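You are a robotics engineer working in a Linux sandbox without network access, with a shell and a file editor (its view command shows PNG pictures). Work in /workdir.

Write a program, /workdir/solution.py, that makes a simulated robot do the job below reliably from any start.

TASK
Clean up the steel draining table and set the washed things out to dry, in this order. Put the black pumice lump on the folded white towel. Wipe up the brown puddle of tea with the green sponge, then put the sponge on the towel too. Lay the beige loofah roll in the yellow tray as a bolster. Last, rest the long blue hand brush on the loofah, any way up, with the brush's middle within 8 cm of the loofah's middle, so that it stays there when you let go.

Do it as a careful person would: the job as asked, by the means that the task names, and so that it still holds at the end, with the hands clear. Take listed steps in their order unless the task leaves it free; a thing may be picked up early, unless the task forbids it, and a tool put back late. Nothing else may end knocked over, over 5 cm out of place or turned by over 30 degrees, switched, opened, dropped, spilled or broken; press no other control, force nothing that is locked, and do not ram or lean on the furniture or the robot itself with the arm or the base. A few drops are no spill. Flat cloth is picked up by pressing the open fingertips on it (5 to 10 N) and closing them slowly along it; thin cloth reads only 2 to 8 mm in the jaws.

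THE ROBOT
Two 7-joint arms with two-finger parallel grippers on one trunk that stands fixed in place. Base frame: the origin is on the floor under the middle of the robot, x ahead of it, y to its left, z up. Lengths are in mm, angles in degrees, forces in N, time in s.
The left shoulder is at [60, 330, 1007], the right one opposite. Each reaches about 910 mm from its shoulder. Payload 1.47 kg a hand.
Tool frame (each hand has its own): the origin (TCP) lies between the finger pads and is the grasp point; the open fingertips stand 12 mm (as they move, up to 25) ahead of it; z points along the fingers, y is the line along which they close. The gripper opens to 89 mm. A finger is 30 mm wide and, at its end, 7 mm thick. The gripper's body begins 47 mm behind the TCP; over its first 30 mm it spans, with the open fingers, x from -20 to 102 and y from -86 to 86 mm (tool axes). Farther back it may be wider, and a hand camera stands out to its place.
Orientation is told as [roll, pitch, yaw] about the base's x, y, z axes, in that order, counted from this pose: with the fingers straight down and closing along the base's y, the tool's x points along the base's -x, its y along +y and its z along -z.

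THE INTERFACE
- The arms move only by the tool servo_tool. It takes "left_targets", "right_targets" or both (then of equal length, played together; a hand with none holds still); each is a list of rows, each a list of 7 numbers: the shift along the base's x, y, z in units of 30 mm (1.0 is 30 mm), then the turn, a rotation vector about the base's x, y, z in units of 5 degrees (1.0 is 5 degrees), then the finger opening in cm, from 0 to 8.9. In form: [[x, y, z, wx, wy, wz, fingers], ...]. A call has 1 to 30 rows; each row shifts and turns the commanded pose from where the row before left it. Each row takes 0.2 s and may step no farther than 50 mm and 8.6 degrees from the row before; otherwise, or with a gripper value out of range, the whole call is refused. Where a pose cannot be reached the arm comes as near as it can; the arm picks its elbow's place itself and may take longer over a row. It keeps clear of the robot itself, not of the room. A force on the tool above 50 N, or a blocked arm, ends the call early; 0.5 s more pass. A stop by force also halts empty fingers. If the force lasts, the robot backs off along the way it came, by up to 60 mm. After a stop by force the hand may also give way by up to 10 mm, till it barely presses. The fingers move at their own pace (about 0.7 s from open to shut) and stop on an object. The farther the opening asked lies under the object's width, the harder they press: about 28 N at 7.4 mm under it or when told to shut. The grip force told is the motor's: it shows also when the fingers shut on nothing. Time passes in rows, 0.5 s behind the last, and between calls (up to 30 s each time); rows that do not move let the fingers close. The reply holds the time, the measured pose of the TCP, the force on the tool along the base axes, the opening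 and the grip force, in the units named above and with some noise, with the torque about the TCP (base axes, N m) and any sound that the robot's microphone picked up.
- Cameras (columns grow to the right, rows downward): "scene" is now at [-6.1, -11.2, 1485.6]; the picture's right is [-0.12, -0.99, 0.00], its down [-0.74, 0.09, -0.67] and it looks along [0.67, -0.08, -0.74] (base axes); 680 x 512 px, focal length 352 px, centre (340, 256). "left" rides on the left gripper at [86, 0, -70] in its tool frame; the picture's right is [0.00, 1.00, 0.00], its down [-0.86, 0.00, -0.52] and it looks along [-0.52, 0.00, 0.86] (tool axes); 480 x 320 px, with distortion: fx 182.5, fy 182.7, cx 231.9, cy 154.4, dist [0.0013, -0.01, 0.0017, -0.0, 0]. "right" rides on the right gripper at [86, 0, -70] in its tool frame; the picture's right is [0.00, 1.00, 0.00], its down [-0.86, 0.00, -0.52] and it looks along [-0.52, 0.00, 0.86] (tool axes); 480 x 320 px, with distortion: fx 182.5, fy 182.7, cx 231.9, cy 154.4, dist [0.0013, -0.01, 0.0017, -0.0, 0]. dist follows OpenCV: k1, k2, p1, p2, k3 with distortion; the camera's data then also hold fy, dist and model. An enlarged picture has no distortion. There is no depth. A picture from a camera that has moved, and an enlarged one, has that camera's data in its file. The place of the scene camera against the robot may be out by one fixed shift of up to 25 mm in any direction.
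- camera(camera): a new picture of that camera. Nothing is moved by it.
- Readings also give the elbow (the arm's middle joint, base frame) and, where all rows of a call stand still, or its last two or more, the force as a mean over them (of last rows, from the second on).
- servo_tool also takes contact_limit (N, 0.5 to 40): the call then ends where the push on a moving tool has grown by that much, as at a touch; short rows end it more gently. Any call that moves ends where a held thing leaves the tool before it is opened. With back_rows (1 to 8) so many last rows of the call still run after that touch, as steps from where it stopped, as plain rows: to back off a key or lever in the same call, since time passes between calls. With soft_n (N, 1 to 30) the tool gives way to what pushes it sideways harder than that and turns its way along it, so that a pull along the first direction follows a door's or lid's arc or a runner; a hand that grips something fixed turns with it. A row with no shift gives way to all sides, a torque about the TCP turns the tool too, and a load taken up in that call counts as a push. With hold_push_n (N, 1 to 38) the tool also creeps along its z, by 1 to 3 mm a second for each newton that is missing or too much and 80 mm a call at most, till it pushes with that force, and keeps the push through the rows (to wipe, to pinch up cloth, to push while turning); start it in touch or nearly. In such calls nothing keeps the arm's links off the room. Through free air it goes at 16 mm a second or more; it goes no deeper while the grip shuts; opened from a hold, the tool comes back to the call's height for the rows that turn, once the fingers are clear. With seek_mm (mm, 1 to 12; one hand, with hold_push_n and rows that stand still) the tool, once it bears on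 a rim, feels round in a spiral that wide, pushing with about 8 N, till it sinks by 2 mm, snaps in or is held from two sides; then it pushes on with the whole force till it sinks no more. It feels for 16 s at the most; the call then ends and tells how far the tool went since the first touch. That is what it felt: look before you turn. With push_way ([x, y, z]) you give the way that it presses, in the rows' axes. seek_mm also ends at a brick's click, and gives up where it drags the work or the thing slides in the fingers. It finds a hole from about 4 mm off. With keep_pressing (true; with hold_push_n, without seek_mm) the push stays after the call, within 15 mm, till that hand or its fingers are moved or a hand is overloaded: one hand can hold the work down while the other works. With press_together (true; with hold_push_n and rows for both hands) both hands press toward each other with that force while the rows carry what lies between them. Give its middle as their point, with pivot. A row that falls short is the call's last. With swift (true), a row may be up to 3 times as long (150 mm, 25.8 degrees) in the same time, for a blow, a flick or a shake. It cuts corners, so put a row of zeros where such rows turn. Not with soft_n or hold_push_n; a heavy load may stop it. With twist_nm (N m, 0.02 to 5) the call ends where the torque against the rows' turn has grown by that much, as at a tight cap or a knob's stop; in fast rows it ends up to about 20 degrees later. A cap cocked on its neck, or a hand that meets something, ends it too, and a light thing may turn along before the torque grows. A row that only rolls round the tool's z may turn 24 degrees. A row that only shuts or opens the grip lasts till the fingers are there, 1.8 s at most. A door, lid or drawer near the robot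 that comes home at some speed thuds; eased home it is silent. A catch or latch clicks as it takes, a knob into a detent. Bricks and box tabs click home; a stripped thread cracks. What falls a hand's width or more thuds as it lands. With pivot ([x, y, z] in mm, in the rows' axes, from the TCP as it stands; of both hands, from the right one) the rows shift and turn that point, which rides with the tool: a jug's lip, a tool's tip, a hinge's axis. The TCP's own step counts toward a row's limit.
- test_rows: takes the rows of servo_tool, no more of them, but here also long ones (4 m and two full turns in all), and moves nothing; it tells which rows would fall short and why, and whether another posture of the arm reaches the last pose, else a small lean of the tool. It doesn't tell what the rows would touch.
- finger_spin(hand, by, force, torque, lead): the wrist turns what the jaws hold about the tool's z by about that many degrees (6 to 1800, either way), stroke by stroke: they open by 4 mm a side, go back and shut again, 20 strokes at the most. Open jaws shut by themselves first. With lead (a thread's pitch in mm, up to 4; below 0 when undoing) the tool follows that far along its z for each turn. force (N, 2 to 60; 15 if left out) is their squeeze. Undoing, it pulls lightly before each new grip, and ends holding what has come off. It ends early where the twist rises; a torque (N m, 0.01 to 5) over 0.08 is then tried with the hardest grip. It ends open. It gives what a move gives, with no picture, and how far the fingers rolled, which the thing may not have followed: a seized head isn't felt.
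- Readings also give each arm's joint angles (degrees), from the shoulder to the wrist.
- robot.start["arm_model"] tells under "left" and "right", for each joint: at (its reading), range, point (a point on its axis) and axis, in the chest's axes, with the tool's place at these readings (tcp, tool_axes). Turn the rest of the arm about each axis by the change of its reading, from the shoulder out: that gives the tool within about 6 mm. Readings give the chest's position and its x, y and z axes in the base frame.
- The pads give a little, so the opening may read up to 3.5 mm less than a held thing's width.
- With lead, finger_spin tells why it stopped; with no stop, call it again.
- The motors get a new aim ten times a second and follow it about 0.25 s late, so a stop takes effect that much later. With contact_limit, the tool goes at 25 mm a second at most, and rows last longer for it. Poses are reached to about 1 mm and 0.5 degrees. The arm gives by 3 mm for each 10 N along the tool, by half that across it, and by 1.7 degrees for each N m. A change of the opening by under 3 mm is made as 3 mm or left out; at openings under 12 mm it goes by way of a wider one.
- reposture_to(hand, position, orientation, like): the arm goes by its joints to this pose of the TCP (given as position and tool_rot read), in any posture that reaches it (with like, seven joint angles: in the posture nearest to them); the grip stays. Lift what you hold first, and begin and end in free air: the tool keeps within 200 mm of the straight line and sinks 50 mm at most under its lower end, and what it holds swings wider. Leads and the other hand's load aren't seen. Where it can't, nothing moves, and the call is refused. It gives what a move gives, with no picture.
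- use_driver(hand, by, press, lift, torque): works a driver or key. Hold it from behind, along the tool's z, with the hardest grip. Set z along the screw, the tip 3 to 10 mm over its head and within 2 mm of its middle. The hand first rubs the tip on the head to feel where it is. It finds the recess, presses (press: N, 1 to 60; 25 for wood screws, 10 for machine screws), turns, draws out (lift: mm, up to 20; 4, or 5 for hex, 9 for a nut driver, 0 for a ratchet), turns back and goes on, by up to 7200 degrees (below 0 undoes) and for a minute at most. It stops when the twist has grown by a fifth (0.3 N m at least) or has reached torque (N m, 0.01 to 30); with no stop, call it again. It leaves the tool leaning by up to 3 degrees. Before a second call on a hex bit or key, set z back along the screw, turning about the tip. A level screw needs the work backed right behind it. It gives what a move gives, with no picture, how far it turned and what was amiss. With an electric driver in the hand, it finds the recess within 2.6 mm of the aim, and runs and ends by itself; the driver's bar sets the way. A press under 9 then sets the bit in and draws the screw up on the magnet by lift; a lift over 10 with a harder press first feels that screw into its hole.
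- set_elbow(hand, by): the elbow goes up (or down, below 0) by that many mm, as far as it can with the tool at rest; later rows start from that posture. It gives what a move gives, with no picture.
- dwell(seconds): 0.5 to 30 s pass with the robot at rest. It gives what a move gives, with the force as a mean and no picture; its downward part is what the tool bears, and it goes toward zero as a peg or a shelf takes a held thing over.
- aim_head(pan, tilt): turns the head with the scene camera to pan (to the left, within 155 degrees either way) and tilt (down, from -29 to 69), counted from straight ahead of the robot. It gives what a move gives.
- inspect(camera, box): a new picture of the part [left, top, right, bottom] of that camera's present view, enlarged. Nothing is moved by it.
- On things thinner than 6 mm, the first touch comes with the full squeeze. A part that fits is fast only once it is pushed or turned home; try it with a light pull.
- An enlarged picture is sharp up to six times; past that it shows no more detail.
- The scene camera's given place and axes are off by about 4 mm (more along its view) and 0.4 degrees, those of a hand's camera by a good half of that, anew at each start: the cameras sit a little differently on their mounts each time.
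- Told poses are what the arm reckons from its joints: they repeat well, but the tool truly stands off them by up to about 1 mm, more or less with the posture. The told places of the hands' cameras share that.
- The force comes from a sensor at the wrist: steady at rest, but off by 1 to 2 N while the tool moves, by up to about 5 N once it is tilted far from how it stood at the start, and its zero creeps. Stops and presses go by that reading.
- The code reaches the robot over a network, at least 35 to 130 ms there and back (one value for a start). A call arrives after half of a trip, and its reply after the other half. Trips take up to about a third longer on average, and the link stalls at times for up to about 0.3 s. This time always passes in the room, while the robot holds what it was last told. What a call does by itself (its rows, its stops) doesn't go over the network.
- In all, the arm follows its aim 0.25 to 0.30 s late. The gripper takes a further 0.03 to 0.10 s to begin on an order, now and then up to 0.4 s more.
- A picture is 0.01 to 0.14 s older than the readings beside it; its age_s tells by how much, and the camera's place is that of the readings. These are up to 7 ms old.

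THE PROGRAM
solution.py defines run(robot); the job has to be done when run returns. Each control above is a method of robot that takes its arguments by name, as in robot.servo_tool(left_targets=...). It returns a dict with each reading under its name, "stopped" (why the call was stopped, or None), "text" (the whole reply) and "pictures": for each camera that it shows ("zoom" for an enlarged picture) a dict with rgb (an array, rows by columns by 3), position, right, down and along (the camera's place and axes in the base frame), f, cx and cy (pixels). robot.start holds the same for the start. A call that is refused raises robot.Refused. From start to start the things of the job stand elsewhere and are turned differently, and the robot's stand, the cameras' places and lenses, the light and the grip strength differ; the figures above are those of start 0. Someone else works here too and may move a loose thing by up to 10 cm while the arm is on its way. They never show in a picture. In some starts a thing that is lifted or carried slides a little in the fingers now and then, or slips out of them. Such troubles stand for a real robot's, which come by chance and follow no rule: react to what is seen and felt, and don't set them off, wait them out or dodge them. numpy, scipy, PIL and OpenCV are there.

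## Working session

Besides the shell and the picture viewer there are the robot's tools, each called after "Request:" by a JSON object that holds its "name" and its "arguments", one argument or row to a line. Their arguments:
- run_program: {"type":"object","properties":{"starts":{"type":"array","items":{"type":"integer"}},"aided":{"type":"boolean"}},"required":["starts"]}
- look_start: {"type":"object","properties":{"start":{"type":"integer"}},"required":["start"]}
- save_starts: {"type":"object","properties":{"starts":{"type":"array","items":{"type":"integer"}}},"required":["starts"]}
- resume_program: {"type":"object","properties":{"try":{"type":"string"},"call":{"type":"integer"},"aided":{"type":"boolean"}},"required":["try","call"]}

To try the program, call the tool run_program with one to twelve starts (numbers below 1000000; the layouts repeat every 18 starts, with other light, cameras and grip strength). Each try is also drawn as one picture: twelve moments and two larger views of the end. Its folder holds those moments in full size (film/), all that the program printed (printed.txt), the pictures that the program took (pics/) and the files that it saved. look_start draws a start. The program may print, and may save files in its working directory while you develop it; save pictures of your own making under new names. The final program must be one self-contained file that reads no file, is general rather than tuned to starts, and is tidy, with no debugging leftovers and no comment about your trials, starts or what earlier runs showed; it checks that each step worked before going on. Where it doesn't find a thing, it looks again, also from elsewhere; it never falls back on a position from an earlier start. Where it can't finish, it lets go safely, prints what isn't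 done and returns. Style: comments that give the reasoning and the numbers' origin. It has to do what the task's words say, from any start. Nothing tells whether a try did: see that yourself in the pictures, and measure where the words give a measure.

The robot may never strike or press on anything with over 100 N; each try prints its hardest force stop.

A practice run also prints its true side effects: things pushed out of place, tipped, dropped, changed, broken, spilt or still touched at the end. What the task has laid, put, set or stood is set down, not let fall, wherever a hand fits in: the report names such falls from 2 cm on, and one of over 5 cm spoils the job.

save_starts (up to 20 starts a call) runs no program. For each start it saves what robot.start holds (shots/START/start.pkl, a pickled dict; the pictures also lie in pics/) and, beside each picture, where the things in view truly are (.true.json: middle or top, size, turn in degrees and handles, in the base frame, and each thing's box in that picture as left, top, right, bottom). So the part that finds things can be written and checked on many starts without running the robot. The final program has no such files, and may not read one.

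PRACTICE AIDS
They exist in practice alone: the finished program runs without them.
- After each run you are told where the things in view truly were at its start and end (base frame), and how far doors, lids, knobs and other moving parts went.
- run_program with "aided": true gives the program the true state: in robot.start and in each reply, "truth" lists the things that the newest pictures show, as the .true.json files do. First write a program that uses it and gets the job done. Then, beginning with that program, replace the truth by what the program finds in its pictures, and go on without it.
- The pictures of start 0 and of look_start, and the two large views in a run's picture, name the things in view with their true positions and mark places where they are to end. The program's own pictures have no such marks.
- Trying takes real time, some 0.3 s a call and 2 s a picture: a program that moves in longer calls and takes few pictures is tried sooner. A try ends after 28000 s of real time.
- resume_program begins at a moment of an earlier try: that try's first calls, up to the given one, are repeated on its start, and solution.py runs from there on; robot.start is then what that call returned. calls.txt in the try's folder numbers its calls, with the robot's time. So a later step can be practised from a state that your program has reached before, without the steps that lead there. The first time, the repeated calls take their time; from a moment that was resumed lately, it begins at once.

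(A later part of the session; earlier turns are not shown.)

```bash
cd /workdir && cat src/c_vision.py
```

```text
# ---------------------------------------------------------------------------------------------------
# Seeing
# ---------------------------------------------------------------------------------------------------

def band(value, limits, soft):
    """+1 well inside the limits, 0 on them, -1 well outside."""
    return np.clip(np.minimum(value - limits[0], limits[1] - value) / soft, -1, 1)


class View:
    """One picture, free of distortion and colour cast, with what the robot hides in it marked."""

    def __init__(self, picture, in_the_way, from_head, shift=(0, 0, 0)):
        self.from_head = from_head
        rgb, f = picture["rgb"], picture["f"]
        self.lens = np.array([[f, 0, picture["cx"] - 0.5], [0, picture.get("fy", f), picture["cy"] - 0.5], [0, 0, 1]])
        if "dist" in picture:
            rgb = cv2.undistort(rgb, self.lens, np.asarray(picture["dist"], float))
        self.rgb = rgb
        self.axes = np.array([picture["right"], picture["down"], picture["along"]], float)
        self.position = np.asarray(picture["position"], float) + shift
        self.size = np.array(rgb.shape[1::-1])
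        self.clear = rgb.any(2)
        self.hide(in_the_way)

        # Ratios of the channels do not depend on the shading. The steel, the tiles and the sink are grey
        # and fill most of any view, so the commonest ratio is the colour cast. The 8 tames dark noise.
        log = np.log(cv2.GaussianBlur(rgb.astype(np.float32), (0, 0), 0.7) + 8)
        chroma = log[..., [0, 2]] - log[..., [1]]
        sample = chroma[self.clear & (log[..., 1] > np.log(60)) & (log.max(2) < np.log(245))][::5]
        cast = np.zeros(2, np.float32)
        for radius in (0.25, 0.15, 0.1, 0.05, 0.05):
            near = sample[np.linalg.norm(sample - cast, axis=1) < radius]
            cast = np.median(near, 0) if len(near) else cast
        self.chroma, self.light = chroma - cast, log[..., 1]
        self.saturation = np.linalg.norm(self.chroma, axis=2)
        self.hue = wrap(np.degrees(np.arctan2(self.chroma[..., 0], -self.chroma[..., 1])) + 90) - 90

    def hide(self, solids):
        self.clear &= self.mask(solids, grow=2) == 0

    def set_table(self, table):
        """Mark the table top and measure brightness against its bare steel (the part without glare)."""
        self.on_table = self.mask([carried(table, ROOM[0].skin * (1, 1, 0))]) > 0
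        steel = self.light[self.on_table & self.clear & (self.saturation < 0.1)]
        self.brightness = self.light - np.percentile(steel if len(steel) > 200 else self.light, 25)
        self.matches = {}

    def project(self, points):
        seen = (np.asarray(points) - self.position) @ self.axes.T
        seen[..., 2] = np.maximum(seen[..., 2], 15)
        return (seen / seen[..., 2:] @ self.lens.T)[..., :2]

    def unproject(self, pixels, height):
        """Where the lines of sight through these pixels reach a height."""
        rays = np.c_[pixels, np.ones(len(pixels))] @ np.linalg.inv(self.lens).T @ self.axes
        return self.position + rays * (height - self.position[2]) / np.minimum(rays[:, 2:], -1e-3)

    def scale(self, point):
        """Millimetres for each pixel at a point."""
        return max((point - self.position) @ self.axes[2], 50) / self.lens[0, 0]

    def outlines(self, solids):
        solids = [points for points in solids if ((points - self.position) @ self.axes[2]).max() > 20]
        return [cv2.convexHull(self.project(points).astype(np.float32))[:, 0] for points in solids]

    def mask(self, solids, grow=0):
        mask = fill(self.outlines(solids), np.zeros(2, int), self.size)
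        return cv2.dilate(mask, np.ones((2 * grow + 1,) * 2, np.uint8))

    def match(self, colour):
        """From +1 where a pixel has the colour to -1 where it has not."""
        if colour not in self.matches:
            self.matches[colour] = np.minimum.reduce([
                band(self.hue, colour.hue, 1.7 / (self.saturation + 0.01)),    # pale colours have a vague hue
                band(self.saturation, colour.saturation, 0.06),
                band(self.brightness, np.log(colour.brightness), 0.2)]).astype(np.float32)
        return self.matches[colour]


def fill(outlines, low, high):
    """The pixels from low to high that lie within any of the outlines (drawn to a sixteenth of a pixel)."""
    mask = np.zeros((high - low)[::-1], np.uint8)
    for outline in outlines:
        cv2.fillConvexPoly(mask, np.round((outline - low) * 16).astype(np.int32), 1, shift=4)
    return mask


def skins(boxes, pose):
    return [carried(pose, box.skin) for box in boxes]


def covering(name, pose):
    return skins(SHAPES[name].solid + [STRAY_BRISTLES] * (name == "brush"), pose)


def find_table(view):
    """The rectangle of the table's size, round the sponge or tray, that has the most contrast on its sides."""
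    cell = 6.0
    steps = np.arange(-200, 1400, cell), np.arange(-1000, 1000, cell)
    grid = np.stack([*np.meshgrid(*steps, indexing="ij"), np.full((len(steps[0]), len(steps[1])), TOP)], -1)
    vivid = (view.saturation > 0.35) & ((np.abs(view.hue + 40) < 20) | (np.abs(view.hue - 25) < 8))
    layers = np.dstack([view.light, 3 * view.chroma, vivid]).astype(np.float32)
    layers[~view.clear] = np.nan
    depth, width = np.round(TABLE / cell).astype(int)

    def best_at(yaw):
        points = carried(frame(yaw=yaw), grid)
        plan = cv2.remap(layers, view.project(points).astype(np.float32), None, cv2.INTER_LINEAR,
                         borderValue=(np.nan,) * 4)
        score = 0
        for axis, length, reach in ((0, width, depth // 2), (1, depth, width // 2)):
            change = np.roll(plan[..., :3], -1, axis) - np.roll(plan[..., :3], 1, axis)
            # Hidden parts count as a middling edge; the camera's unknown shift may scale the plan by 4 %.
            edge = np.nan_to_num(np.minimum(np.linalg.norm(change, axis=2), 0.3), nan=0.1)
            edge = cv2.blur(edge, (length, 1) if axis == 0 else (1, length))
            edge = cv2.dilate(edge, np.ones((5, 1) if axis == 0 else (1, 5), np.uint8))
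            score = score + np.roll(edge, reach, axis) + np.roll(edge, -reach, axis)
        things = cv2.blur(np.nan_to_num(plan[..., 3]), (width, depth))
        facing = (grid[..., 0] > TABLE[0] / 2) & (np.abs(grid[..., 1]) < TABLE[1] / 2)   # robot at its front
        score = (score + np.minimum(things, 0.08) * 4) * (things > 0.01) * facing
        best = np.unravel_index(np.argmax(cv2.GaussianBlur(score, (0, 0), 1.5)), score.shape)
        return score[best], yaw, points[best]

    _, yaw, _ = max(map(best_at, range(-80, 81, 2)), key=lambda found: found[0])
    score, yaw, middle = max(map(best_at, yaw + np.arange(-2, 2.1, 0.5)), key=lambda found: found[0])
    return frame(middle, yaw), score


# fit: how much of the outline's visible area has the thing's colour, from -1 to 1.
# seen: how much of the outline is visible in the best of the views.
Sighting = namedtuple("Sighting", "pose fit seen")
FREEDOMS = ("x", "y", "z", "roll", "pitch", "yaw")
ON_THE_FLAT = ("x", "y", "yaw")


def within(view, evidence, solids, excused=()):
    """The evidence within the solids' outline, the number of pixels with any, and the visible share of
    the outline. Before the excused solids the right colour counts half and a wrong one not at all."""
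    outlines = view.outlines(solids)
    if not outlines:
        return 0, 0, 0
    corners = np.vstack(outlines)
    low = np.clip(corners.min(0), 0, view.size).astype(int)
    high = np.clip(corners.max(0) + 2, 0, view.size).astype(int)
    if (high <= low).any():
        return 0, 0, 0
    inside = fill(outlines, low, high) > 0
    evidence = evidence[low[1]:high[1], low[0]:high[0]][inside]
    counts = np.where(fill(view.outlines(excused), low, high)[inside], 0.5 * (evidence > 0), evidence != 0)
    share = np.count_nonzero(evidence) / max(sum(map(cv2.contourArea, outlines)), 1)
    return (evidence * counts).sum(), counts.sum(), min(share, 1)


class Fitter:
    """Lays a thing's outline over the pixels of its colour in several views at once."""

    # Things that account for pixels which have another thing's colour, or which hide it.
    MISLEADING = {"loofah": ["brush"], "tray": ["brush"], "pumice": ["dispenser", "cup"], "towel": ["pumice"]}

    def __init__(self, name, views, others):
        self.name, self.shape, self.views, self.evidence = name, SHAPES[name], views, []
        self.tray = others.get("tray")
        for view in views:
            evidence = view.match(self.shape.colour).copy()
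            # What may stand in front of the thing says nothing about it.
            for cover in {GREEN, BLUE, CYAN} | ({BEIGE} if name == "tray" else set()):
                if cover != self.shape.colour:
                    evidence[(view.match(cover) > 0) & (evidence < 0)] = 0
            for other in set(self.MISLEADING.get(name, [])) & set(others):
                evidence[view.mask(covering(other, others[other]), grow=2) > 0] = 0
            if name in ("towel", "pumice"):      # off the table there are white tiles and dark corners
                beyond = ~view.on_table
                if "towel" in others:
                    beyond &= view.mask(covering("towel", shifted(others["towel"], 30 * UP))) == 0
                evidence[beyond & (evidence > 0)] = 0
            self.evidence.append(evidence * view.clear)

    def excused(self, camera, pose):
        """Where a camera may see other colours within the outline: the brush's bristles in front of its
        block, the dark holes in the loofah's end, and the walls of the tray in front of the loofah."""
        def between(boxes, holder):
            ends = local(holder, np.array([camera, pose[:3, 3]]))
            return skins([box for box in boxes if np.prod((ends - box.middle) @ box.middle) < 0], holder)

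        if self.name == "brush" and local(pose, camera)[2] < 0:
            return skins([BRISTLES], pose)
        if self.name == "loofah":
            return between(LOOFAH_ENDS, pose) + ([] if self.tray is None else between(TRAY_WALLS, self.tray))
        return []

    def sums(self, pose):
        """What `within` tells, for each view."""
        solids = [carried(pose, points) for points in self.shape.painted]
        return np.array([within(view, evidence, solids, self.excused(view.position, pose))
                         for view, evidence in zip(self.views, self.evidence)])

    def weights(self, pose):
        """Square millimetres for each pixel at table height, so that near and far views count alike."""
        return np.array([min(view.scale(view.unproject(view.project(pose[None, :3, 3]), TOP)[0]),
                             1.5 * view.scale(pose[:3, 3])) ** 2 for view in self.views])

    def score(self, pose):
        """For choosing between poses. The brush's blue alone looks much the same whichever way up it is."""
        evidence = self.sums(pose)[:, 0]
        if self.name == "brush":
            evidence = evidence + [0.3 * within(view, np.maximum(view.match(STRAW), 0) * view.clear,
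                                                skins([BRISTLES], pose))[0] for view in self.views]
        return evidence @ self.weights(pose)

    def judge(self, pose):
        sums = self.sums(pose)
        evidence, visible, _ = self.weights(pose) @ sums
        return Sighting(pose, evidence / max(visible, 1), sums[:, 2].max())

    def refine(self, pose, free=ON_THE_FLAT, step=8.0, trust=1.0, price=2.0, roll=0.0):
        """Pattern search in some of the six freedoms. It goes by the thing's own axes (levelled if it lies
        on the flat, else rolled as given), since a step off a long thing's axis costs more than it can gain.
        A price for each millimetre keeps ends that are hidden or hard to see where they were."""
        weights = self.weights(pose) * trust
        reach = np.abs(self.shape.painted[0]).max()
        best = self.sums(pose)[:, 0] @ weights
        while step > 0.3:
            before = best
            axes = frame(yaw=bearing(pose[:3, 0])) if free == ON_THE_FLAT else pose @ frame(roll=roll)
            for index, sign in product(map(FREEDOMS.index, free), (1, -1)):
                move, trial = axes[:3, index % 3] * sign * step, pose.copy()
                if index < 3:
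                    trial[:3, 3] += move
                else:       # a turn that moves the thing's ends by the step
                    trial[:3, :3] = cv2.Rodrigues(move / reach)[0] @ pose[:3, :3]
                score = self.sums(trial)[:, 0] @ weights
                if score > best + price * step:
                    pose, best = trial, score
            if best == before:
                step /= 2
        return self.judge(pose)

    def search(self, floor):
        """Try every stance and turn at the strongest patches of the colour. floor(point) is the height
        of what a thing would lie on there, or None off the table."""
        patch = self.shape.painted[0].mean(0)
        size = np.median(np.ptp(self.shape.painted[0], axis=0))
        starts = [[] for _ in self.shape.stances]

        def level_at(view, pixel):
            """The first of the surfaces that the line of sight comes down on."""
            height = self.shape.stances[0][2, 3] + patch[2]
            return next((level for level in (LEVEL["towel"], LEVEL["tray"], TOP)
                         if floor(view.unproject([pixel], level + height)[0]) == level), None)

        for view, evidence in zip(self.views, self.evidence):
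            sigma = max(0.3 * size / view.scale(view.unproject([view.size / 2], TOP)[0]), 2)
            density = cv2.GaussianBlur(np.maximum(evidence, 0), (0, 0), sigma)
            peaks = np.argwhere((density == cv2.dilate(density, np.ones((9, 9), np.uint8))) & (density > 0.12))
            peaks = peaks[np.argsort(-density[tuple(peaks.T)]), ::-1][:60]
            spots = [(pixel, level) for pixel in peaks for level in [level_at(view, pixel)] if level]
            for (pixel, level), (lying, kept) in product(spots[:5], zip(self.shape.stances, starts)):
                trials = []
                for yaw in range(0, self.shape.period, 15):
                    pose = frame(level * UP, yaw) @ lying
                    middle = carried(pose, [patch])[0]
                    pose = shifted(pose, view.unproject([pixel], middle[2])[0] - middle)
                    trials.append((self.sums(pose)[:, 0] @ self.weights(pose), pose))
                kept += sorted(trials, key=lambda trial: -trial[0])[:3]
        found = [self.refine(pose, step=16) for trials in starts
                 for _, pose in sorted(trials, key=lambda trial: -trial[0])[:6]]
        found = [sighting for sighting in found if floor(sighting.pose[:3, 3]) is not None]
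        return max(found, key=lambda sighting: self.score(sighting.pose), default=None)


def camera_shift(camera, pairs):
    """The shift of the head's camera that brings the places where it sees things on to those where the
    hands' cameras see them. Raising the camera draws every place towards it."""
    rows, gaps = [], []
    for by_head, by_hand in pairs:
        sight = by_head - camera
        rows.append(np.c_[np.eye(2), -sight[:2] / sight[2]])
        gaps.append((by_hand - by_head)[:2])
    rows, gaps, trust = np.array(rows), np.array(gaps), np.ones(len(pairs))
    for _ in range(10):     # a pair is good to about 4 mm; one that is far off has been moved or mistaken
        weighted = rows * trust[:, None, None]
        shift = np.linalg.solve(np.einsum("nij,nik->jk", weighted, rows) + np.eye(3) * (4 / 15) ** 2,
                                np.einsum("nij,ni->j", weighted, gaps))
        trust = 1 / (1 + (np.linalg.norm(rows @ shift - gaps, axis=1) / 6) ** 2)
    return shift
```

```bash
cd /workdir && cat src/d_world.py
```

```text
def turn_between(name, a, b):
    """The angle between two poses of a thing, apart from turns that leave its look the same."""
    return min(apart(a, frame(yaw=yaw) @ b)[1] for yaw in range(0, 360, SHAPES[name].period))


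class World:
    """Where the table, the things and the tea are believed to be."""

    def __init__(self, table):
        self.table = table
        self.poses = {}
        self.fresh = set()               # the things that the latest look confirmed
        self.exact = set()               # the things whose poses were measured from close by
        self.wet = np.zeros((0, 3))      # points of the puddle

    def on_table(self, points, margin=0.0):
        return (np.abs(local(self.table, points)[..., :2]) < TABLE / 2 - margin).all()

    def over(self, name, points, margin=0.0):
        """Whether points lie within the footprint of the towel, the tray or the loofah."""
        half = np.abs(SHAPES[name].painted[0]).max(0)[:2]
        return name in self.poses and (np.abs(local(self.poses[name], points)[..., :2]) < half - margin).all()

    def near_tea(self, points, margin):
        return (np.linalg.norm(self.wet[::7, None, :2] - points[:, :2], axis=-1) < margin).any()

    def floor(self, name, point):
        """The height of what the named thing would lie on at a point, or None off the table."""
        for bearer in ("towel", "tray"):
            if name not in ("towel", "tray", "dispenser") and self.over(bearer, point, 10):
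                return LEVEL[bearer]
        return TOP if self.on_table(point, -15) else None

    def lose(self, name):
        self.poses.pop(name, None)
        self.fresh.discard(name)
        self.exact.discard(name)

    def assume(self, name, pose):
        """Take a pose from the hand that holds the thing."""
        self.lose(name)
        self.poses[name] = pose

    def stance_of(self, name):
        return max(SHAPES[name].stances, key=lambda lying: lying[2, :3] @ self.poses[name][2, :3])

    def update(self, views, held=None):
        self.fresh = set()
        for name in SHAPES:
            usable = [view for view in views if view.from_head or name not in HEAD_ONLY]
            if name != held and usable:
                self.locate(name, usable)

    def locate(self, name, views):
        """Follow a thing from where it was, and search the whole table for it too: it may have been moved."""
        fitter = Fitter(name, views, self.poses)
        best = fitter.search(lambda point: self.floor(name, point))
        there = fitter.judge(self.poses[name]) if name in self.poses else None
        if there:
            followed = fitter.refine(there.pose)
            if best is None or fitter.score(best.pose) < 1.08 * fitter.score(followed.pose):
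                best = followed
            if not self.outweighs(best, there):
                best = there
        if best and name in ("sponge", "loofah", "brush"):
            best = self.propped_up(fitter, best)
        if not best or best.fit < 0.45 or best.seen < 0.4:
            if there and there.seen > 0.5 and there.fit < -0.3 and name not in BYSTANDERS:
                self.lose(name)
            return

        # A hand's camera within 330 mm is good to 3 mm; the head's may be 15 mm out on small or dark things.
        pose = self.facing_the_room(best.pose) if name == "dispenser" else best.pose
        close = [share > 0.7 and np.linalg.norm(pose[:3, 3] - view.position) < 330
                 for view, (_, _, share) in zip(views, fitter.sums(pose))]
        if any(close):
            pose = fitter.refine(pose, trust=np.where(close, 1, 0.2)).pose
            self.exact.add(name)
        elif name in self.exact and apart(pose, there.pose)[0] < (22 if name == "pumice" else 14) and (
                name in ("pumice", "cup") or turn_between(name, pose, there.pose) < 10):
            pose = there.pose
        else:
            self.exact.discard(name)
        self.poses[name] = pose
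        self.fresh.add(name)

    @staticmethod
    def outweighs(new, old):
        """The less is seen of a thing's old place, the more it takes to show that it has left: a hidden
        thing's mirror image in the steel would draw it away. Nobody moves a thing by over 100 mm."""
        if old.seen > 0.8:
            return True
        if old.seen > 0.4:
            return new.fit > max(old.fit + 0.2, 0.6) and new.seen > 0.4
        return new.fit > 0.7 and new.seen > 0.7 and apart(new.pose, old.pose)[0] < 130

    @staticmethod
    def propped_up(fitter, flat):
        """A thing that has been dropped may lean on another. It takes two views to tell."""
        def in_two_views(sighting):
            return np.count_nonzero(fitter.sums(sighting.pose)[:, 2] > 0.4) >= 2

        if flat.fit > 0.7 or not in_two_views(flat):
            return flat
        free = fitter.refine(flat.pose, FREEDOMS, step=16)
        lowest = np.vstack(skins(fitter.shape.solid, free.pose))[:, 2].min()
        plainly = free.fit > flat.fit + 0.15 and np.greater(apart(free.pose, flat.pose), (12, 10)).any()
        return free if plainly and in_two_views(free) and lowest > TOP - 10 else flat

    def facing_the_room(self, pose):
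        """The spout looks the same from both ends; the dispenser's body is at the end by the wall."""
        if pose[:3, 0] @ self.table[:3, 0] > 0:
            return pose
        return pose @ frame(SPOUT.middle * (2, 2, 0), 180)

    def tea(self, view):
        """The patches of tea in a view, plainest first, and the part of the table that the view shows.
        Both are points on the table top, 2 mm apart."""
        steps = [np.arange(-size / 2 + 8, size / 2 - 8, 2.0) for size in TABLE]
        grid = carried(self.table, np.stack(np.meshgrid(*steps, [0.0], indexing="ij"), -1)[:, :, 0])
        covered = view.mask([points for name, pose in self.poses.items()
                             for points in covering(name, pose)], grow=4) > 0
        layers = np.dstack([view.chroma[..., 0] - view.chroma[..., 1], view.light, view.clear & ~covered])
        plan = cv2.remap(layers.astype(np.float32), view.project(grid).astype(np.float32), None, cv2.INTER_LINEAR)
        warmth, light, bare = cv2.GaussianBlur(plan[..., 0], (0, 0), 0.7), plan[..., 1], plan[..., 2] > 0.99

        # An opening with a 100 mm disc takes a puddle away and leaves the tint of the steel round it.
        disc, square = cv2.getStructuringElement(cv2.MORPH_ELLIPSE, (51, 51)), np.ones((7, 7), np.uint8)
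        rise = warmth - cv2.morphologyEx(np.where(bare, warmth, 0.7).astype(np.float32), cv2.MORPH_OPEN, disc)
        patches = []
        for level in (0.09, 0.13, 0.18, 0.24):
            _, labels, stats, _ = cv2.connectedComponentsWithStats(((rise > level) & bare).astype(np.uint8))
            for label in np.flatnonzero(stats[1:, cv2.CC_STAT_AREA] >= 6) + 1:
                # The steel mirrors the yellow things in the same brown, but softly and no darker than
                # itself. Within 6 mm of its edge, tea makes it darker by about 0.33 (as a logarithm).
                patch = (labels == label).astype(np.uint8)
                outside, inside = cv2.dilate(patch, square) > patch, cv2.erode(patch, square) < patch
                step = np.median(light[outside]) - np.median(light[inside])
                if 0.15 < step < 0.55:
                    patches.append((step ** 2 * inside.sum(), patch > 0))
        taken, found = np.zeros_like(bare), []
        for _, patch in sorted(patches, key=lambda entry: -entry[0]):
            if not taken[patch].any():
                taken |= patch
                found.append(grid[patch])
        return found, grid[bare]

    def recheck_tea(self, view):
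        """What is left of the puddle or has been smeared from it. A part that is hidden is still wet."""
        patches, bare = self.tea(view)
        hidden = cKDTree(bare).query(self.wet)[0] > 3
        self.wet = np.vstack([self.wet[hidden], *(patch for patch in patches if self.near_tea(patch, 30))])
```

```bash
cd /workdir && cat src/e_plan.py
```

```text
# ---------------------------------------------------------------------------------------------------
# Planning. All costs are on one scale: 1 is a slight drawback, 5 a serious one.
# ---------------------------------------------------------------------------------------------------

NEVER = np.inf
STAND_OFF = 90.0          # a hand comes in straight along its fingers from this far
HOVER = 60.0              # a thing comes straight down from this high: its underside clears the tray's rim
BRUSH_BALANCE = 48.0      # its centre of mass lies this far from its middle, towards the head

# tool: the TCP's pose in the thing's frame. width: the thing's width between the pads.
# squeeze: the opening to ask for. slid: how far the thing has since been seen to slide out of the hand.
Grip = namedtuple("Grip", "tool width squeeze cost slid", defaults=[0])
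Hold = namedtuple("Hold", "hand grip")
Goal = namedtuple("Goal", "pose bearer cost")      # bearer: the name of what the thing is to lie on
# How to hold the thing, and what comes next: it goes to the goal, or to a meeting with a taker.
Route = namedtuple("Route", "cost hold meeting taker goal")
NO_ROUTE = Route(NEVER, None, None, None, None)

# Poses of the brush for a hand-over, in the table's frame: over the table and low, so that it would not
# fall far if it slipped.
MEETINGS = np.array([frame(spot, yaw, 0, roll) for spot in product((-150, -80, -10), range(-200, 201, 80), (165, 205, 245))
                     for yaw in range(0, 360, 15) for roll in range(0, 360, 30)])


def other(hand):
    return HANDS[1 - HANDS.index(hand)]


def backed(tool, by):
    return shifted(tool, -by * tool[:3, 2])


def lean(tool):
    return np.degrees(np.arccos(np.clip(-tool[2, 2], -1, 1)))


def reach(hand, poses, tools):
    """Stretch, twist and bend of an arm for each tool pose (rows) on a thing at each pose (columns).

    Stretch is the distance from the shoulder to the wrist, which lies 247 mm behind the TCP and 76 mm to
    one side; it is 649 at most. Twist is about what the last joint reads; that turns 175 either way.
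    Bend is the angle between the hand and the line from the shoulder.
    """
    shoulder = carried(inverse(poses), [SHOULDER[hand]])[:, 0]
    x, y, z = np.moveaxis(-247 * UP - carried(inverse(tools), shoulder), -1, 0)
    across = np.hypot(x, y)
    return np.hypot(z, across - 76), np.degrees(np.arctan2(y, x)), np.degrees(np.arctan2(across, z))


def reach_of(hand, tool):
    return np.ravel(reach(hand, tool[None], np.eye(4)[None]))


def strain(hand, poses, tools, most_lean=55):
    """The cost of those postures, with room left in every limit for the moves just before and after.
    At the table a hand cannot lean by more than about 55 degrees; in the air it may. With little bend the
    hand comes into line with the forearm, and the wrist may fold over the other way."""
    stretch, twist, bend = reach(hand, poses, tools)
    steep = -tools[:, :3, 2] @ poses[:, 2, :3].T > np.cos(np.radians(most_lean))
    possible = steep & (stretch > 270) & (stretch < 630) & (np.abs(twist) < 140)
    cost = ((stretch - 455) / 135) ** 6 + (twist / 100) ** 4 + (np.maximum(50 - bend, 0) / 12) ** 2
    return np.where(possible, cost, NEVER)


def crowding(margin):
    """The cost of passing this near to something. Places and sizes are known to about 3 mm."""
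    return (max(12 - margin, 0) / 3.5) ** 2 if margin > -3 else NEVER


@lru_cache(None)
def hand_balls(opening):
    return np.vstack([box.balls() for box in hand_boxes(opening)])


def arm_balls(hand, tool, opening):
    """The hand and the wrist, in the tool's frame. The wrist of an upright hand stands out towards the
    shoulder; that of a hand leaning far over may stand out on any side, as the elbow happens to go."""
    spread = (-30, 0, 30) if lean(tool) < 50 else range(0, 360, 45)
    sides = np.radians(np.add(bearing(local(tool, SHOULDER[hand])), spread))
    return np.r_[hand_balls(round(opening)), [(76 * np.cos(side), 76 * np.sin(side), -247, 72) for side in sides]]


@lru_cache(None)
def thing_balls(name):
    return np.vstack([box.balls() for box in SHAPES[name].solid])


def placed(pose, balls):
    return np.c_[carried(pose, balls[:, :3]), balls[:, 3]]


def lowest(tool, grip):
    """The height of the lowest point of the shut fingers."""
    balls = placed(tool, hand_balls(round(grip.width)))
    return (balls[:, 2] - balls[:, 3]).min()


class Obstacles:
    """Boxes at poses, and how near a set of balls comes to them."""

    def __init__(self, solids):
        self.frames = inverse(np.array([pose @ frame(box.middle) for pose, box in solids]))
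        self.radii = np.array([[box.radius] for _, box in solids])
        self.cores = np.array([[box.half - box.radius] for _, box in solids])

    def clearance(self, balls, *poses):
        balls = np.vstack([placed(pose, balls) for pose in poses])
        beyond = np.abs(carried(self.frames, balls[:, :3])) - self.cores
        distance = np.linalg.norm(np.maximum(beyond, 0), axis=-1) + np.minimum(beyond.max(-1), 0)
        return (distance - self.radii - balls[:, 3]).min()


@lru_cache(None)
def grips(name):
    """The ways to hold a thing: at a point, from a side (roll), closing along a direction (yaw), with the
    fingers' lowest corner some depth past that point, and with the hand tilted in the plane of the pads."""
    if name == "pumice":        # tips 2 mm above the table, and best across its short side
        slants = [(yaw, abs(np.sin(np.radians(yaw)))) for yaw in range(0, 360, 20)]
        ways = [((-3, 1, 0), 0, yaw, 12, 39 + 21 * slant, 25, 2 * slant ** 2) for yaw, slant in slants]
    elif name == "sponge":      # pinched by a third (7 N), with 8 mm of it free below the tips to wipe with
        ways = [((0, 0, 0), roll, yaw, depth, width, 0.64 * width, 0)
                for roll, depth, width in ((0, 8, 66), (-90, 15, 32)) for yaw in (0, 180)]
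    elif name == "loofah":      # round, so the tips go well past its axis
        ways = [((x, 0, 0), roll, yaw, depth, 61, 52, abs(x) / 25 + abs(roll) / 20 + (16 - depth) / 4)
                for x in (0, -25, 25) for roll in (0, -15, 15, -30, 30) for yaw in (0, 180) for depth in (16, 10)]
    else:                       # by the block; from the bristles' side the tips end 2 mm short of its back
        sides = (0, 0, 8, 36), (0, 180, 22, 36), (-7, 90, 12, 63), (-7, -90, 12, 63)
        ways = [((x, 0, z), roll, yaw, depth, width, width - 10, ((x - BRUSH_BALANCE) / 30) ** 2 + (width > 36) * 3)
                for x in (5, 25, 48, 68, 90) for z, roll, depth, width in sides for yaw in (0, 180)]
    thing = Obstacles([(np.eye(4), box) for box in SHAPES[name].solid])
    found = []
    for (point, roll, yaw, depth, width, squeeze, cost), tilt in product(ways, (-15, 0, 12, 22, 32, 42)):
        # The pumice narrows upwards. Tilted pads on its ends bear on the slopes and squeeze it out.
        if name == "pumice" and (tilt > 32 or tilt and width > 47):
            continue
        # The middle of a pad lies 10 mm behind its tip and 15 mm from its edges.
        pad = 10 * np.cos(np.radians(tilt)) + 15 * abs(np.sin(np.radians(tilt))) - depth
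        tool = backed(frame(point, roll=roll) @ frame(pad * UP, yaw, tilt) @ FLIP, fingertip(width) - 10)
        if thing.clearance(hand_balls(OPEN), tool) > 4:
            found.append(Grip(tool, width, squeeze, cost + (tilt / (20 if name == "pumice" else 32)) ** 2))
    return found


def release_opening(grip):
    """Wide enough to draw off any of the things: stray bristles stand 58 mm apart."""
    return np.clip(round(grip.width) + 20, 76, OPEN)


# A hand in its own frame, also drawn back by 40 mm.
PARTING_HAND = Obstacles([(frame(-by * UP), box) for by in (0, 40) for box in hand_boxes(OPEN - 20)])


def sharing(given, taken):
    """The cost of two hands on one thing, the one coming in and the other going off."""
    tool = inverse(given.tool) @ taken.tool
    margin = PARTING_HAND.clearance(hand_balls(OPEN - 20), tool, backed(tool, 40))
    return crowding(margin + 3) if margin > 3 else NEVER     # the hands know each other's place to 2 mm


def crossing(poses, *holds):
    """The cost of meeting at each pose. The arms keep apart if each wrist stays well on its own side."""
    y = {hand: poses[:, 1] @ backed(grip.tool, 247)[:, 3] for hand, grip in holds}
    return np.where(y["left"] - y["right"] > 280, 0, NEVER)


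def cheapest(costs, extra, limit=NEVER, patience=400):
    """The least cost under a limit, and its index, once extra(index, room) is added to each. That is slow,
    so it is asked for as few as possible, and told how much room there is for it."""
    best = None
    for index in np.argsort(costs)[:patience]:
        if costs[index] >= limit:
            break
        total = costs[index] + extra(index, limit - costs[index])
        if total < limit:
            limit, best = total, index
    return (NEVER if best is None else limit), best


def coordinates(tool):
    """Position, lean from the vertical (a rotation vector) and spin. Moving evenly in these never swings
    the hand further over than it is at either end."""
    axis = np.cross(tool[:3, 2], UP)
    over = axis / max(np.linalg.norm(axis), 1e-9) * lean(tool)
    upright = Rotation.from_rotvec(-over, degrees=True).as_matrix() @ tool[:3, :3] @ FLIP[:3, :3]
    return np.r_[tool[:3, 3], over, bearing(upright[:, 0])]


def ends(hand, start, goal, twist):
    """The coordinates of two poses, with the spin going the way round that the last joint allows."""
    a, b = coordinates(start), coordinates(goal)
    twist += wrap(reach_of(hand, start)[1] - twist)
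    turn = reach_of(hand, goal)[1] - twist
    b[6] = a[6] + turn + wrap(b[6] - a[6] - turn)
    return a, b


def sweep(corners, step=32.0, turn=6.5):
    """Tool poses along the lines through some coordinates, a row apart, starting and ending gently."""
    corners = np.array(corners)
    change = np.diff(corners, axis=0)
    length = np.maximum(np.linalg.norm(change[:, :3], axis=1) / step,
                        (np.linalg.norm(change[:, 3:6], axis=1) + np.abs(change[:, 6])) / turn) + 1e-6
    count = int(np.ceil(length.sum()))
    shares = np.r_[0, 0.3, 0.7, np.ones(count - 1), 0.7, 0.3] if count > 1 else np.r_[0, 1]
    at = np.cumsum(shares) / shares.sum() * length.sum()
    poses = []
    for row in np.transpose([np.interp(at, np.r_[0, np.cumsum(length)], column) for column in corners.T]):
        pose = frame(row[:3], row[6]) @ FLIP
        pose[:3, :3] = Rotation.from_rotvec(row[3:6], degrees=True).as_matrix() @ pose[:3, :3]
        poses.append(pose)
    return poses


def into_reach(hand, tool, low=290.0, high=636.0):
    """The pose, slid on the level towards or away from the shoulder until the arm reaches it."""
    for _ in range(12):
        stretch = reach_of(hand, tool)[0]
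        outwards = (backed(tool, 247)[:3, 3] - SHOULDER[hand]) * (1, 1, 0)
        tool = shifted(tool, outwards / np.linalg.norm(outwards) * (np.clip(stretch, low, high) - stretch))
    return tool


class Planner:
    """Chooses hands, grips, places and paths for one thing (or none) among all the others."""

    def __init__(self, world, name, refused=()):
        self.world, self.name, self.refused = world, name, refused
        self.solids = [(world.table, box) for box in ROOM]
        self.solids += [(pose, box) for thing, pose in world.poses.items() if thing != name
                        for box in SHAPES[thing].solid]
        self.above = lru_cache(None)(self.above)

    def above(self, floor):
        """The obstacles for a thing on some floor: all but what it lies on and what is lower still."""
        return Obstacles([(pose, box) for pose, box in self.solids
                          if carried(pose, box.skin)[:, 2].max() > floor + 8])

    def failed(self, hand, tool):
        return any(hand == tried and nearly(tool, pose, 30, 14) for tried, pose in self.refused)

    def taking(self, hold):
        """The cost of taking the thing up, and the opening that best shares the room inside and outside."""
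        pose = self.world.poses[self.name]
        tool, floor = pose @ hold.grip.tool, self.world.floor(self.name, pose[:3, 3]) or TOP
        if self.failed(hold.hand, tool) or lowest(tool, hold.grip) < floor:
            return NEVER, OPEN
        way_in = [backed(tool, by) for by in (0, 25, 55, STAND_OFF)]
        openings = {min(round(hold.grip.width) + spare, OPEN) for spare in (9, 13, 18, 24, 34)}
        margin, opening = max((min((opening - hold.grip.width) / 2,
                                   self.above(floor).clearance(arm_balls(hold.hand, tool, opening), *way_in)), opening)
                              for opening in openings)
        return crowding(margin), opening

    def leaving(self, hold, goal):
        """The cost of setting the thing down and drawing the hand away. If it has slid up in the hand, the
        fingertips touch down first, and it falls the last few millimetres."""
        tool, obstacles = goal.pose @ hold.grip.tool, self.above(LEVEL[goal.bearer])
        fall = max(LEVEL[goal.bearer] - lowest(tool, hold.grip), 0)
        if self.failed(hold.hand, tool) or fall > 15:
            return NEVER
        ways = [tool, backed(tool, 40), backed(tool, STAND_OFF), shifted(tool, HOVER * UP)]
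        margin = min(obstacles.clearance(arm_balls(hold.hand, tool, release_opening(hold.grip)), *ways),
                     obstacles.clearance(thing_balls(self.name), goal.pose, shifted(goal.pose, HOVER * UP)))
        return crowding(margin) + min(2 * fall, 5)

    def route(self, goals, hold=None, via=None):
        """The best way to one of the goals, or to a place on the table from which they are easier to reach.
        hold: how the thing is held, if it is. via: poses of which the first hand must also reach one."""
        route = self.one_leg(goals, hold, via)
        if route.cost > 9:       # a second grip and set-down are worth it only to avoid serious drawbacks
            relay = self.one_leg(self.staging(goals), hold, via, limit=route.cost - 7)
            return relay._replace(cost=relay.cost + 7) if relay.cost < NEVER else route
        return route

    def one_leg(self, goals, hold, via=None, limit=NEVER):
        """The best way to a goal that costs less than the limit. The brush may change hands twice on the
        way, which turns it over even where only one arm reaches; nothing else has room for two hands."""
        ways = grips(self.name) + ([hold.grip] if hold else [])
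        holds = [Hold(hand, grip) for hand in HANDS for grip in ways]
        tools, own = np.array([grip.tool for grip in ways]), np.array([way.grip.cost for way in holds])
        present = np.array([bool(hold) and way.grip is hold.grip for way in holds])
        hands = np.array([way.hand for way in holds])

        def strains(poses, **limits):
            return np.vstack([strain(hand, np.array(poses), tools, **limits) for hand in HANDS])

        if not goals:
            return NO_ROUTE
        if hold:
            take = np.where(present & (hands == hold.hand), 0, NEVER)
        else:
            take = own + strains([self.world.poses[self.name]])[:, 0]
            take += [self.taking(way)[0] if cost < NEVER else 0 for way, cost in zip(holds, take)]
        if via is not None:
            take += strains(via).min(1)
        leave = strains([goal.pose for goal in goals]) + [goal.cost for goal in goals]
        passes = 2 * (self.name == "brush")
        if passes:
            meetings = self.world.table @ MEETINGS
            meet = strains(meetings, most_lean=98).astype(np.float32) + (MEETINGS[:, 2, 3] - 165) / 200
        taking_over = np.where(present, NEVER, own + 3)
        # What each hold will cost at the least, with no, one and two more hand-overs allowed.
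        least = [leave.min(1)]
        for _ in range(passes):
            by_other = {other(hand): (taking_over + least[-1])[hands == hand].min() for hand in HANDS}
            least.append(np.minimum(least[0], [by_other[hand] for hand in hands]))

        @lru_cache(None)
        def set_down(k):
            return cheapest(leave[k], lambda g, _: self.leaving(holds[k], goals[g]), patience=40)

        @lru_cache(None)
        def best_meeting(k, j):
            shared = sharing(holds[k].grip, holds[j].grip)
            return (NEVER, None) if shared == NEVER else cheapest(
                meet[k] + meet[j] + shared + crossing(meetings, holds[k], holds[j]),
                lambda m, _: self.meeting(meetings[m], holds[k], holds[j]), patience=30)

        def onward(k, passes, limit):
            """The cost from a hold to the goal, if under the limit, and the hold to change to, if any."""
            def beyond_least(j, room):
                met = best_meeting(k, j)[0]
                return met + onward(j, passes - 1, room - met + least[passes - 1][j])[0] - least[passes - 1][j] \
                    if met < room else NEVER

            direct = set_down(k)[0]
            if passes:
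                cost, j = cheapest(np.where(hands != hands[k], taking_over + least[passes - 1], NEVER),
                                   beyond_least, min(limit, direct))
                if j is not None:
                    return cost, j
            return direct, None

        # Fewer hand-overs are tried first: the limit that they set cuts the longer search short.
        best = NO_ROUTE
        for n in range(passes + 1):
            cost, k = cheapest(take + least[n], lambda k, room: onward(k, n, room + least[n][k])[0] - least[n][k], limit)
            if k is not None:
                j = onward(k, n, cost - take[k] + 0.01)[1]
                limit, best = cost - 1, Route(cost, holds[k], *(
                    (None, None, goals[set_down(k)[1]]) if j is None else (meetings[best_meeting(k, j)[1]], holds[j], None)))
        return best

    def meeting(self, pose, *holds):
        """The cost of the hands' meeting with the thing at a pose. They keep 30 mm more room than at a grip."""
        margins = [self.above(0).clearance(thing_balls(self.name), pose)]
        for hand, grip in holds:
            tool = pose @ grip.tool
            if self.failed(hand, tool) or reach_of(hand, backed(tool, STAND_OFF))[0] < 310:
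                return NEVER
            margins.append(self.above(0).clearance(arm_balls(hand, tool, OPEN - 20), tool, backed(tool, STAND_OFF)))
        return crowding(min(margins) - 30)

    def staging(self, goals=None):
        """Free, dry places on the table, costed by how easily the goals are reached from them."""
        shape, balls, obstacles = SHAPES[self.name], thing_balls(self.name), self.above(TOP)
        # The brush lies on its bristles or its back; the others stay the way up that they are.
        lying = shape.stances[:2] if self.name == "brush" else [self.world.stance_of(self.name)]
        places = []
        for x, y, yaw in product(range(-220, 221, 40), range(-320, 321, 40), range(0, 360, 30)):
            for way_up in lying:
                pose = self.world.table @ frame((x, y, 0), yaw) @ way_up
                corners = carried(pose, shape.solid[0].skin[::8])
                if self.world.on_table(corners, 45) and not self.world.near_tea(corners, 30):
                    room = obstacles.clearance(balls[::3], pose)
                    if room > 20:
                        places.append(Goal(pose, "table", max(70 - room, 0) / 15))
        if not goals or not places:
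            return places
        tools, own = np.array([grip.tool for grip in grips(self.name)]), [grip.cost for grip in grips(self.name)]
        onward = np.full(len(places), NEVER)
        for hand in HANDS:
            leave = strain(hand, np.array([goal.pose for goal in goals]), tools) + [goal.cost for goal in goals]
            take = strain(hand, np.array([place.pose for place in places]), tools)
            onward = np.minimum(onward, (take + (leave.min(1) + own)[:, None]).min(0))
        return [place._replace(cost=place.cost + cost) for place, cost in zip(places, onward) if cost < NEVER]

    def strokes(self, hold, wet):
        """Lanes for the sponge (each a list of its poses) that cover the wet points and touch nothing."""
        lying, obstacles = self.world.stance_of("sponge"), self.above(TOP)
        best = NEVER, []
        for yaw, inset in product(range(0, 360, 15), (28, 38)):
            axes = frame(wet.mean(0), bearing(self.world.table[:3, 0]) + yaw)
            points = local(axes, wet)[:, :2]
            low, high = points.min(0), points.max(0)
            spread = max((high[0] - low[0]) / 2 - inset, 5)
            arm = arm_balls(hold.hand, axes @ lying @ hold.grip.tool, hold.grip.width)
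            balls = np.r_[placed(hold.grip.tool, arm), thing_balls("sponge")]
            missed, lanes, cost = np.ones(len(wet), bool), [], 0
            for x in (low[0] + high[0]) / 2 + np.linspace(-spread, spread, 2 + int(spread // 30)):
                ys = np.arange(low[1] - 20, high[1] + 30, 10)
                poses = np.array([axes @ frame((x, y, 0)) @ lying for y in ys])
                strains = strain(hold.hand, poses, hold.grip.tool[None])[0]
                free = [effort < NEVER and self.world.on_table(pose[:3, 3], 30)
                        and obstacles.clearance(balls, pose) > 7 for pose, effort in zip(poses, strains)]
                run = max(np.split(np.arange(len(ys)), np.flatnonzero(np.diff(free)) + 1),
                          key=lambda part: len(part) * free[part[0]])
                if free[run[0]]:
                    lanes.append(poses[run])
                    cost = max(cost, strains[run].max() + (len(ys) - len(run)) / 4)
                    # The pinched sponge is 100 x 44 mm; count on 8 mm less all round.
                    missed &= (np.abs(points[:, 0] - x) > 42) | (points[:, 1] < ys[run[0]] - 14) \
                        | (points[:, 1] > ys[run[-1]] + 14)
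            # Strokes along the table's front edge push no tea over it.
            cost += 60 * missed.mean() + inset / 50 + abs(np.sin(np.radians(yaw)))
            if lanes and cost < best[0]:
                best = cost, lanes
        return best[1]

    def path(self, hand, start, goal, twist, opening, load, more_solids):
        """Tool poses from start to goal that keep the hand and its load (balls in the tool's frame) 25 mm
        from everything and the wrist bent by 40 degrees, or as near to that as the two ends allow. The
        lowest and straightest way is taken."""
        obstacles = Obstacles(self.solids + more_solids)

        def clearance(pose):
            return obstacles.clearance(np.r_[arm_balls(hand, pose, opening), load], pose)

        a, b = ends(hand, start, goal, twist)
        room = clearance(start), clearance(goal)
        stretches, _, bends = np.transpose([reach_of(hand, start), reach_of(hand, goal)])

        def spare(pose):
            wanted = min(near + 0.3 * np.linalg.norm((pose - end)[:2, 3]) for near, end in zip(room, (start, goal)))
            return min(clearance(pose) - min(wanted, 25), reach_of(hand, pose)[2] - min(*bends - 5, 40))

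        best = -NEVER, None
        for lift, back, level, upright in sorted(
                product((0, 35, 70, 105, 140, 180), (0, 60, 130, 200), (0, 1), (0, 0.6)),
                key=lambda way: np.dot(way, (1, 2, abs(a[2] - b[2]) / 2, 150))):
            over = np.array([a, b])
            over[:, 2] = np.maximum(over[:, 2], level * over[:, 2].max()) + lift
            between = over.copy()
            between[:, :3] -= back * self.world.table[:3, 0]      # away from the wall and the shelf
            between[:, 3:6] *= 1 - upright
            poses = [into_reach(hand, pose, min(*stretches, 290), max(*stretches, 636))
                     for pose in sweep([a, over[0], *between, over[1], b])]
            best = max(best, (min(map(spare, poses)), poses), key=lambda entry: entry[0])
            if best[0] > -2:
                break
        return best[1] if best[0] > -15 else None
```

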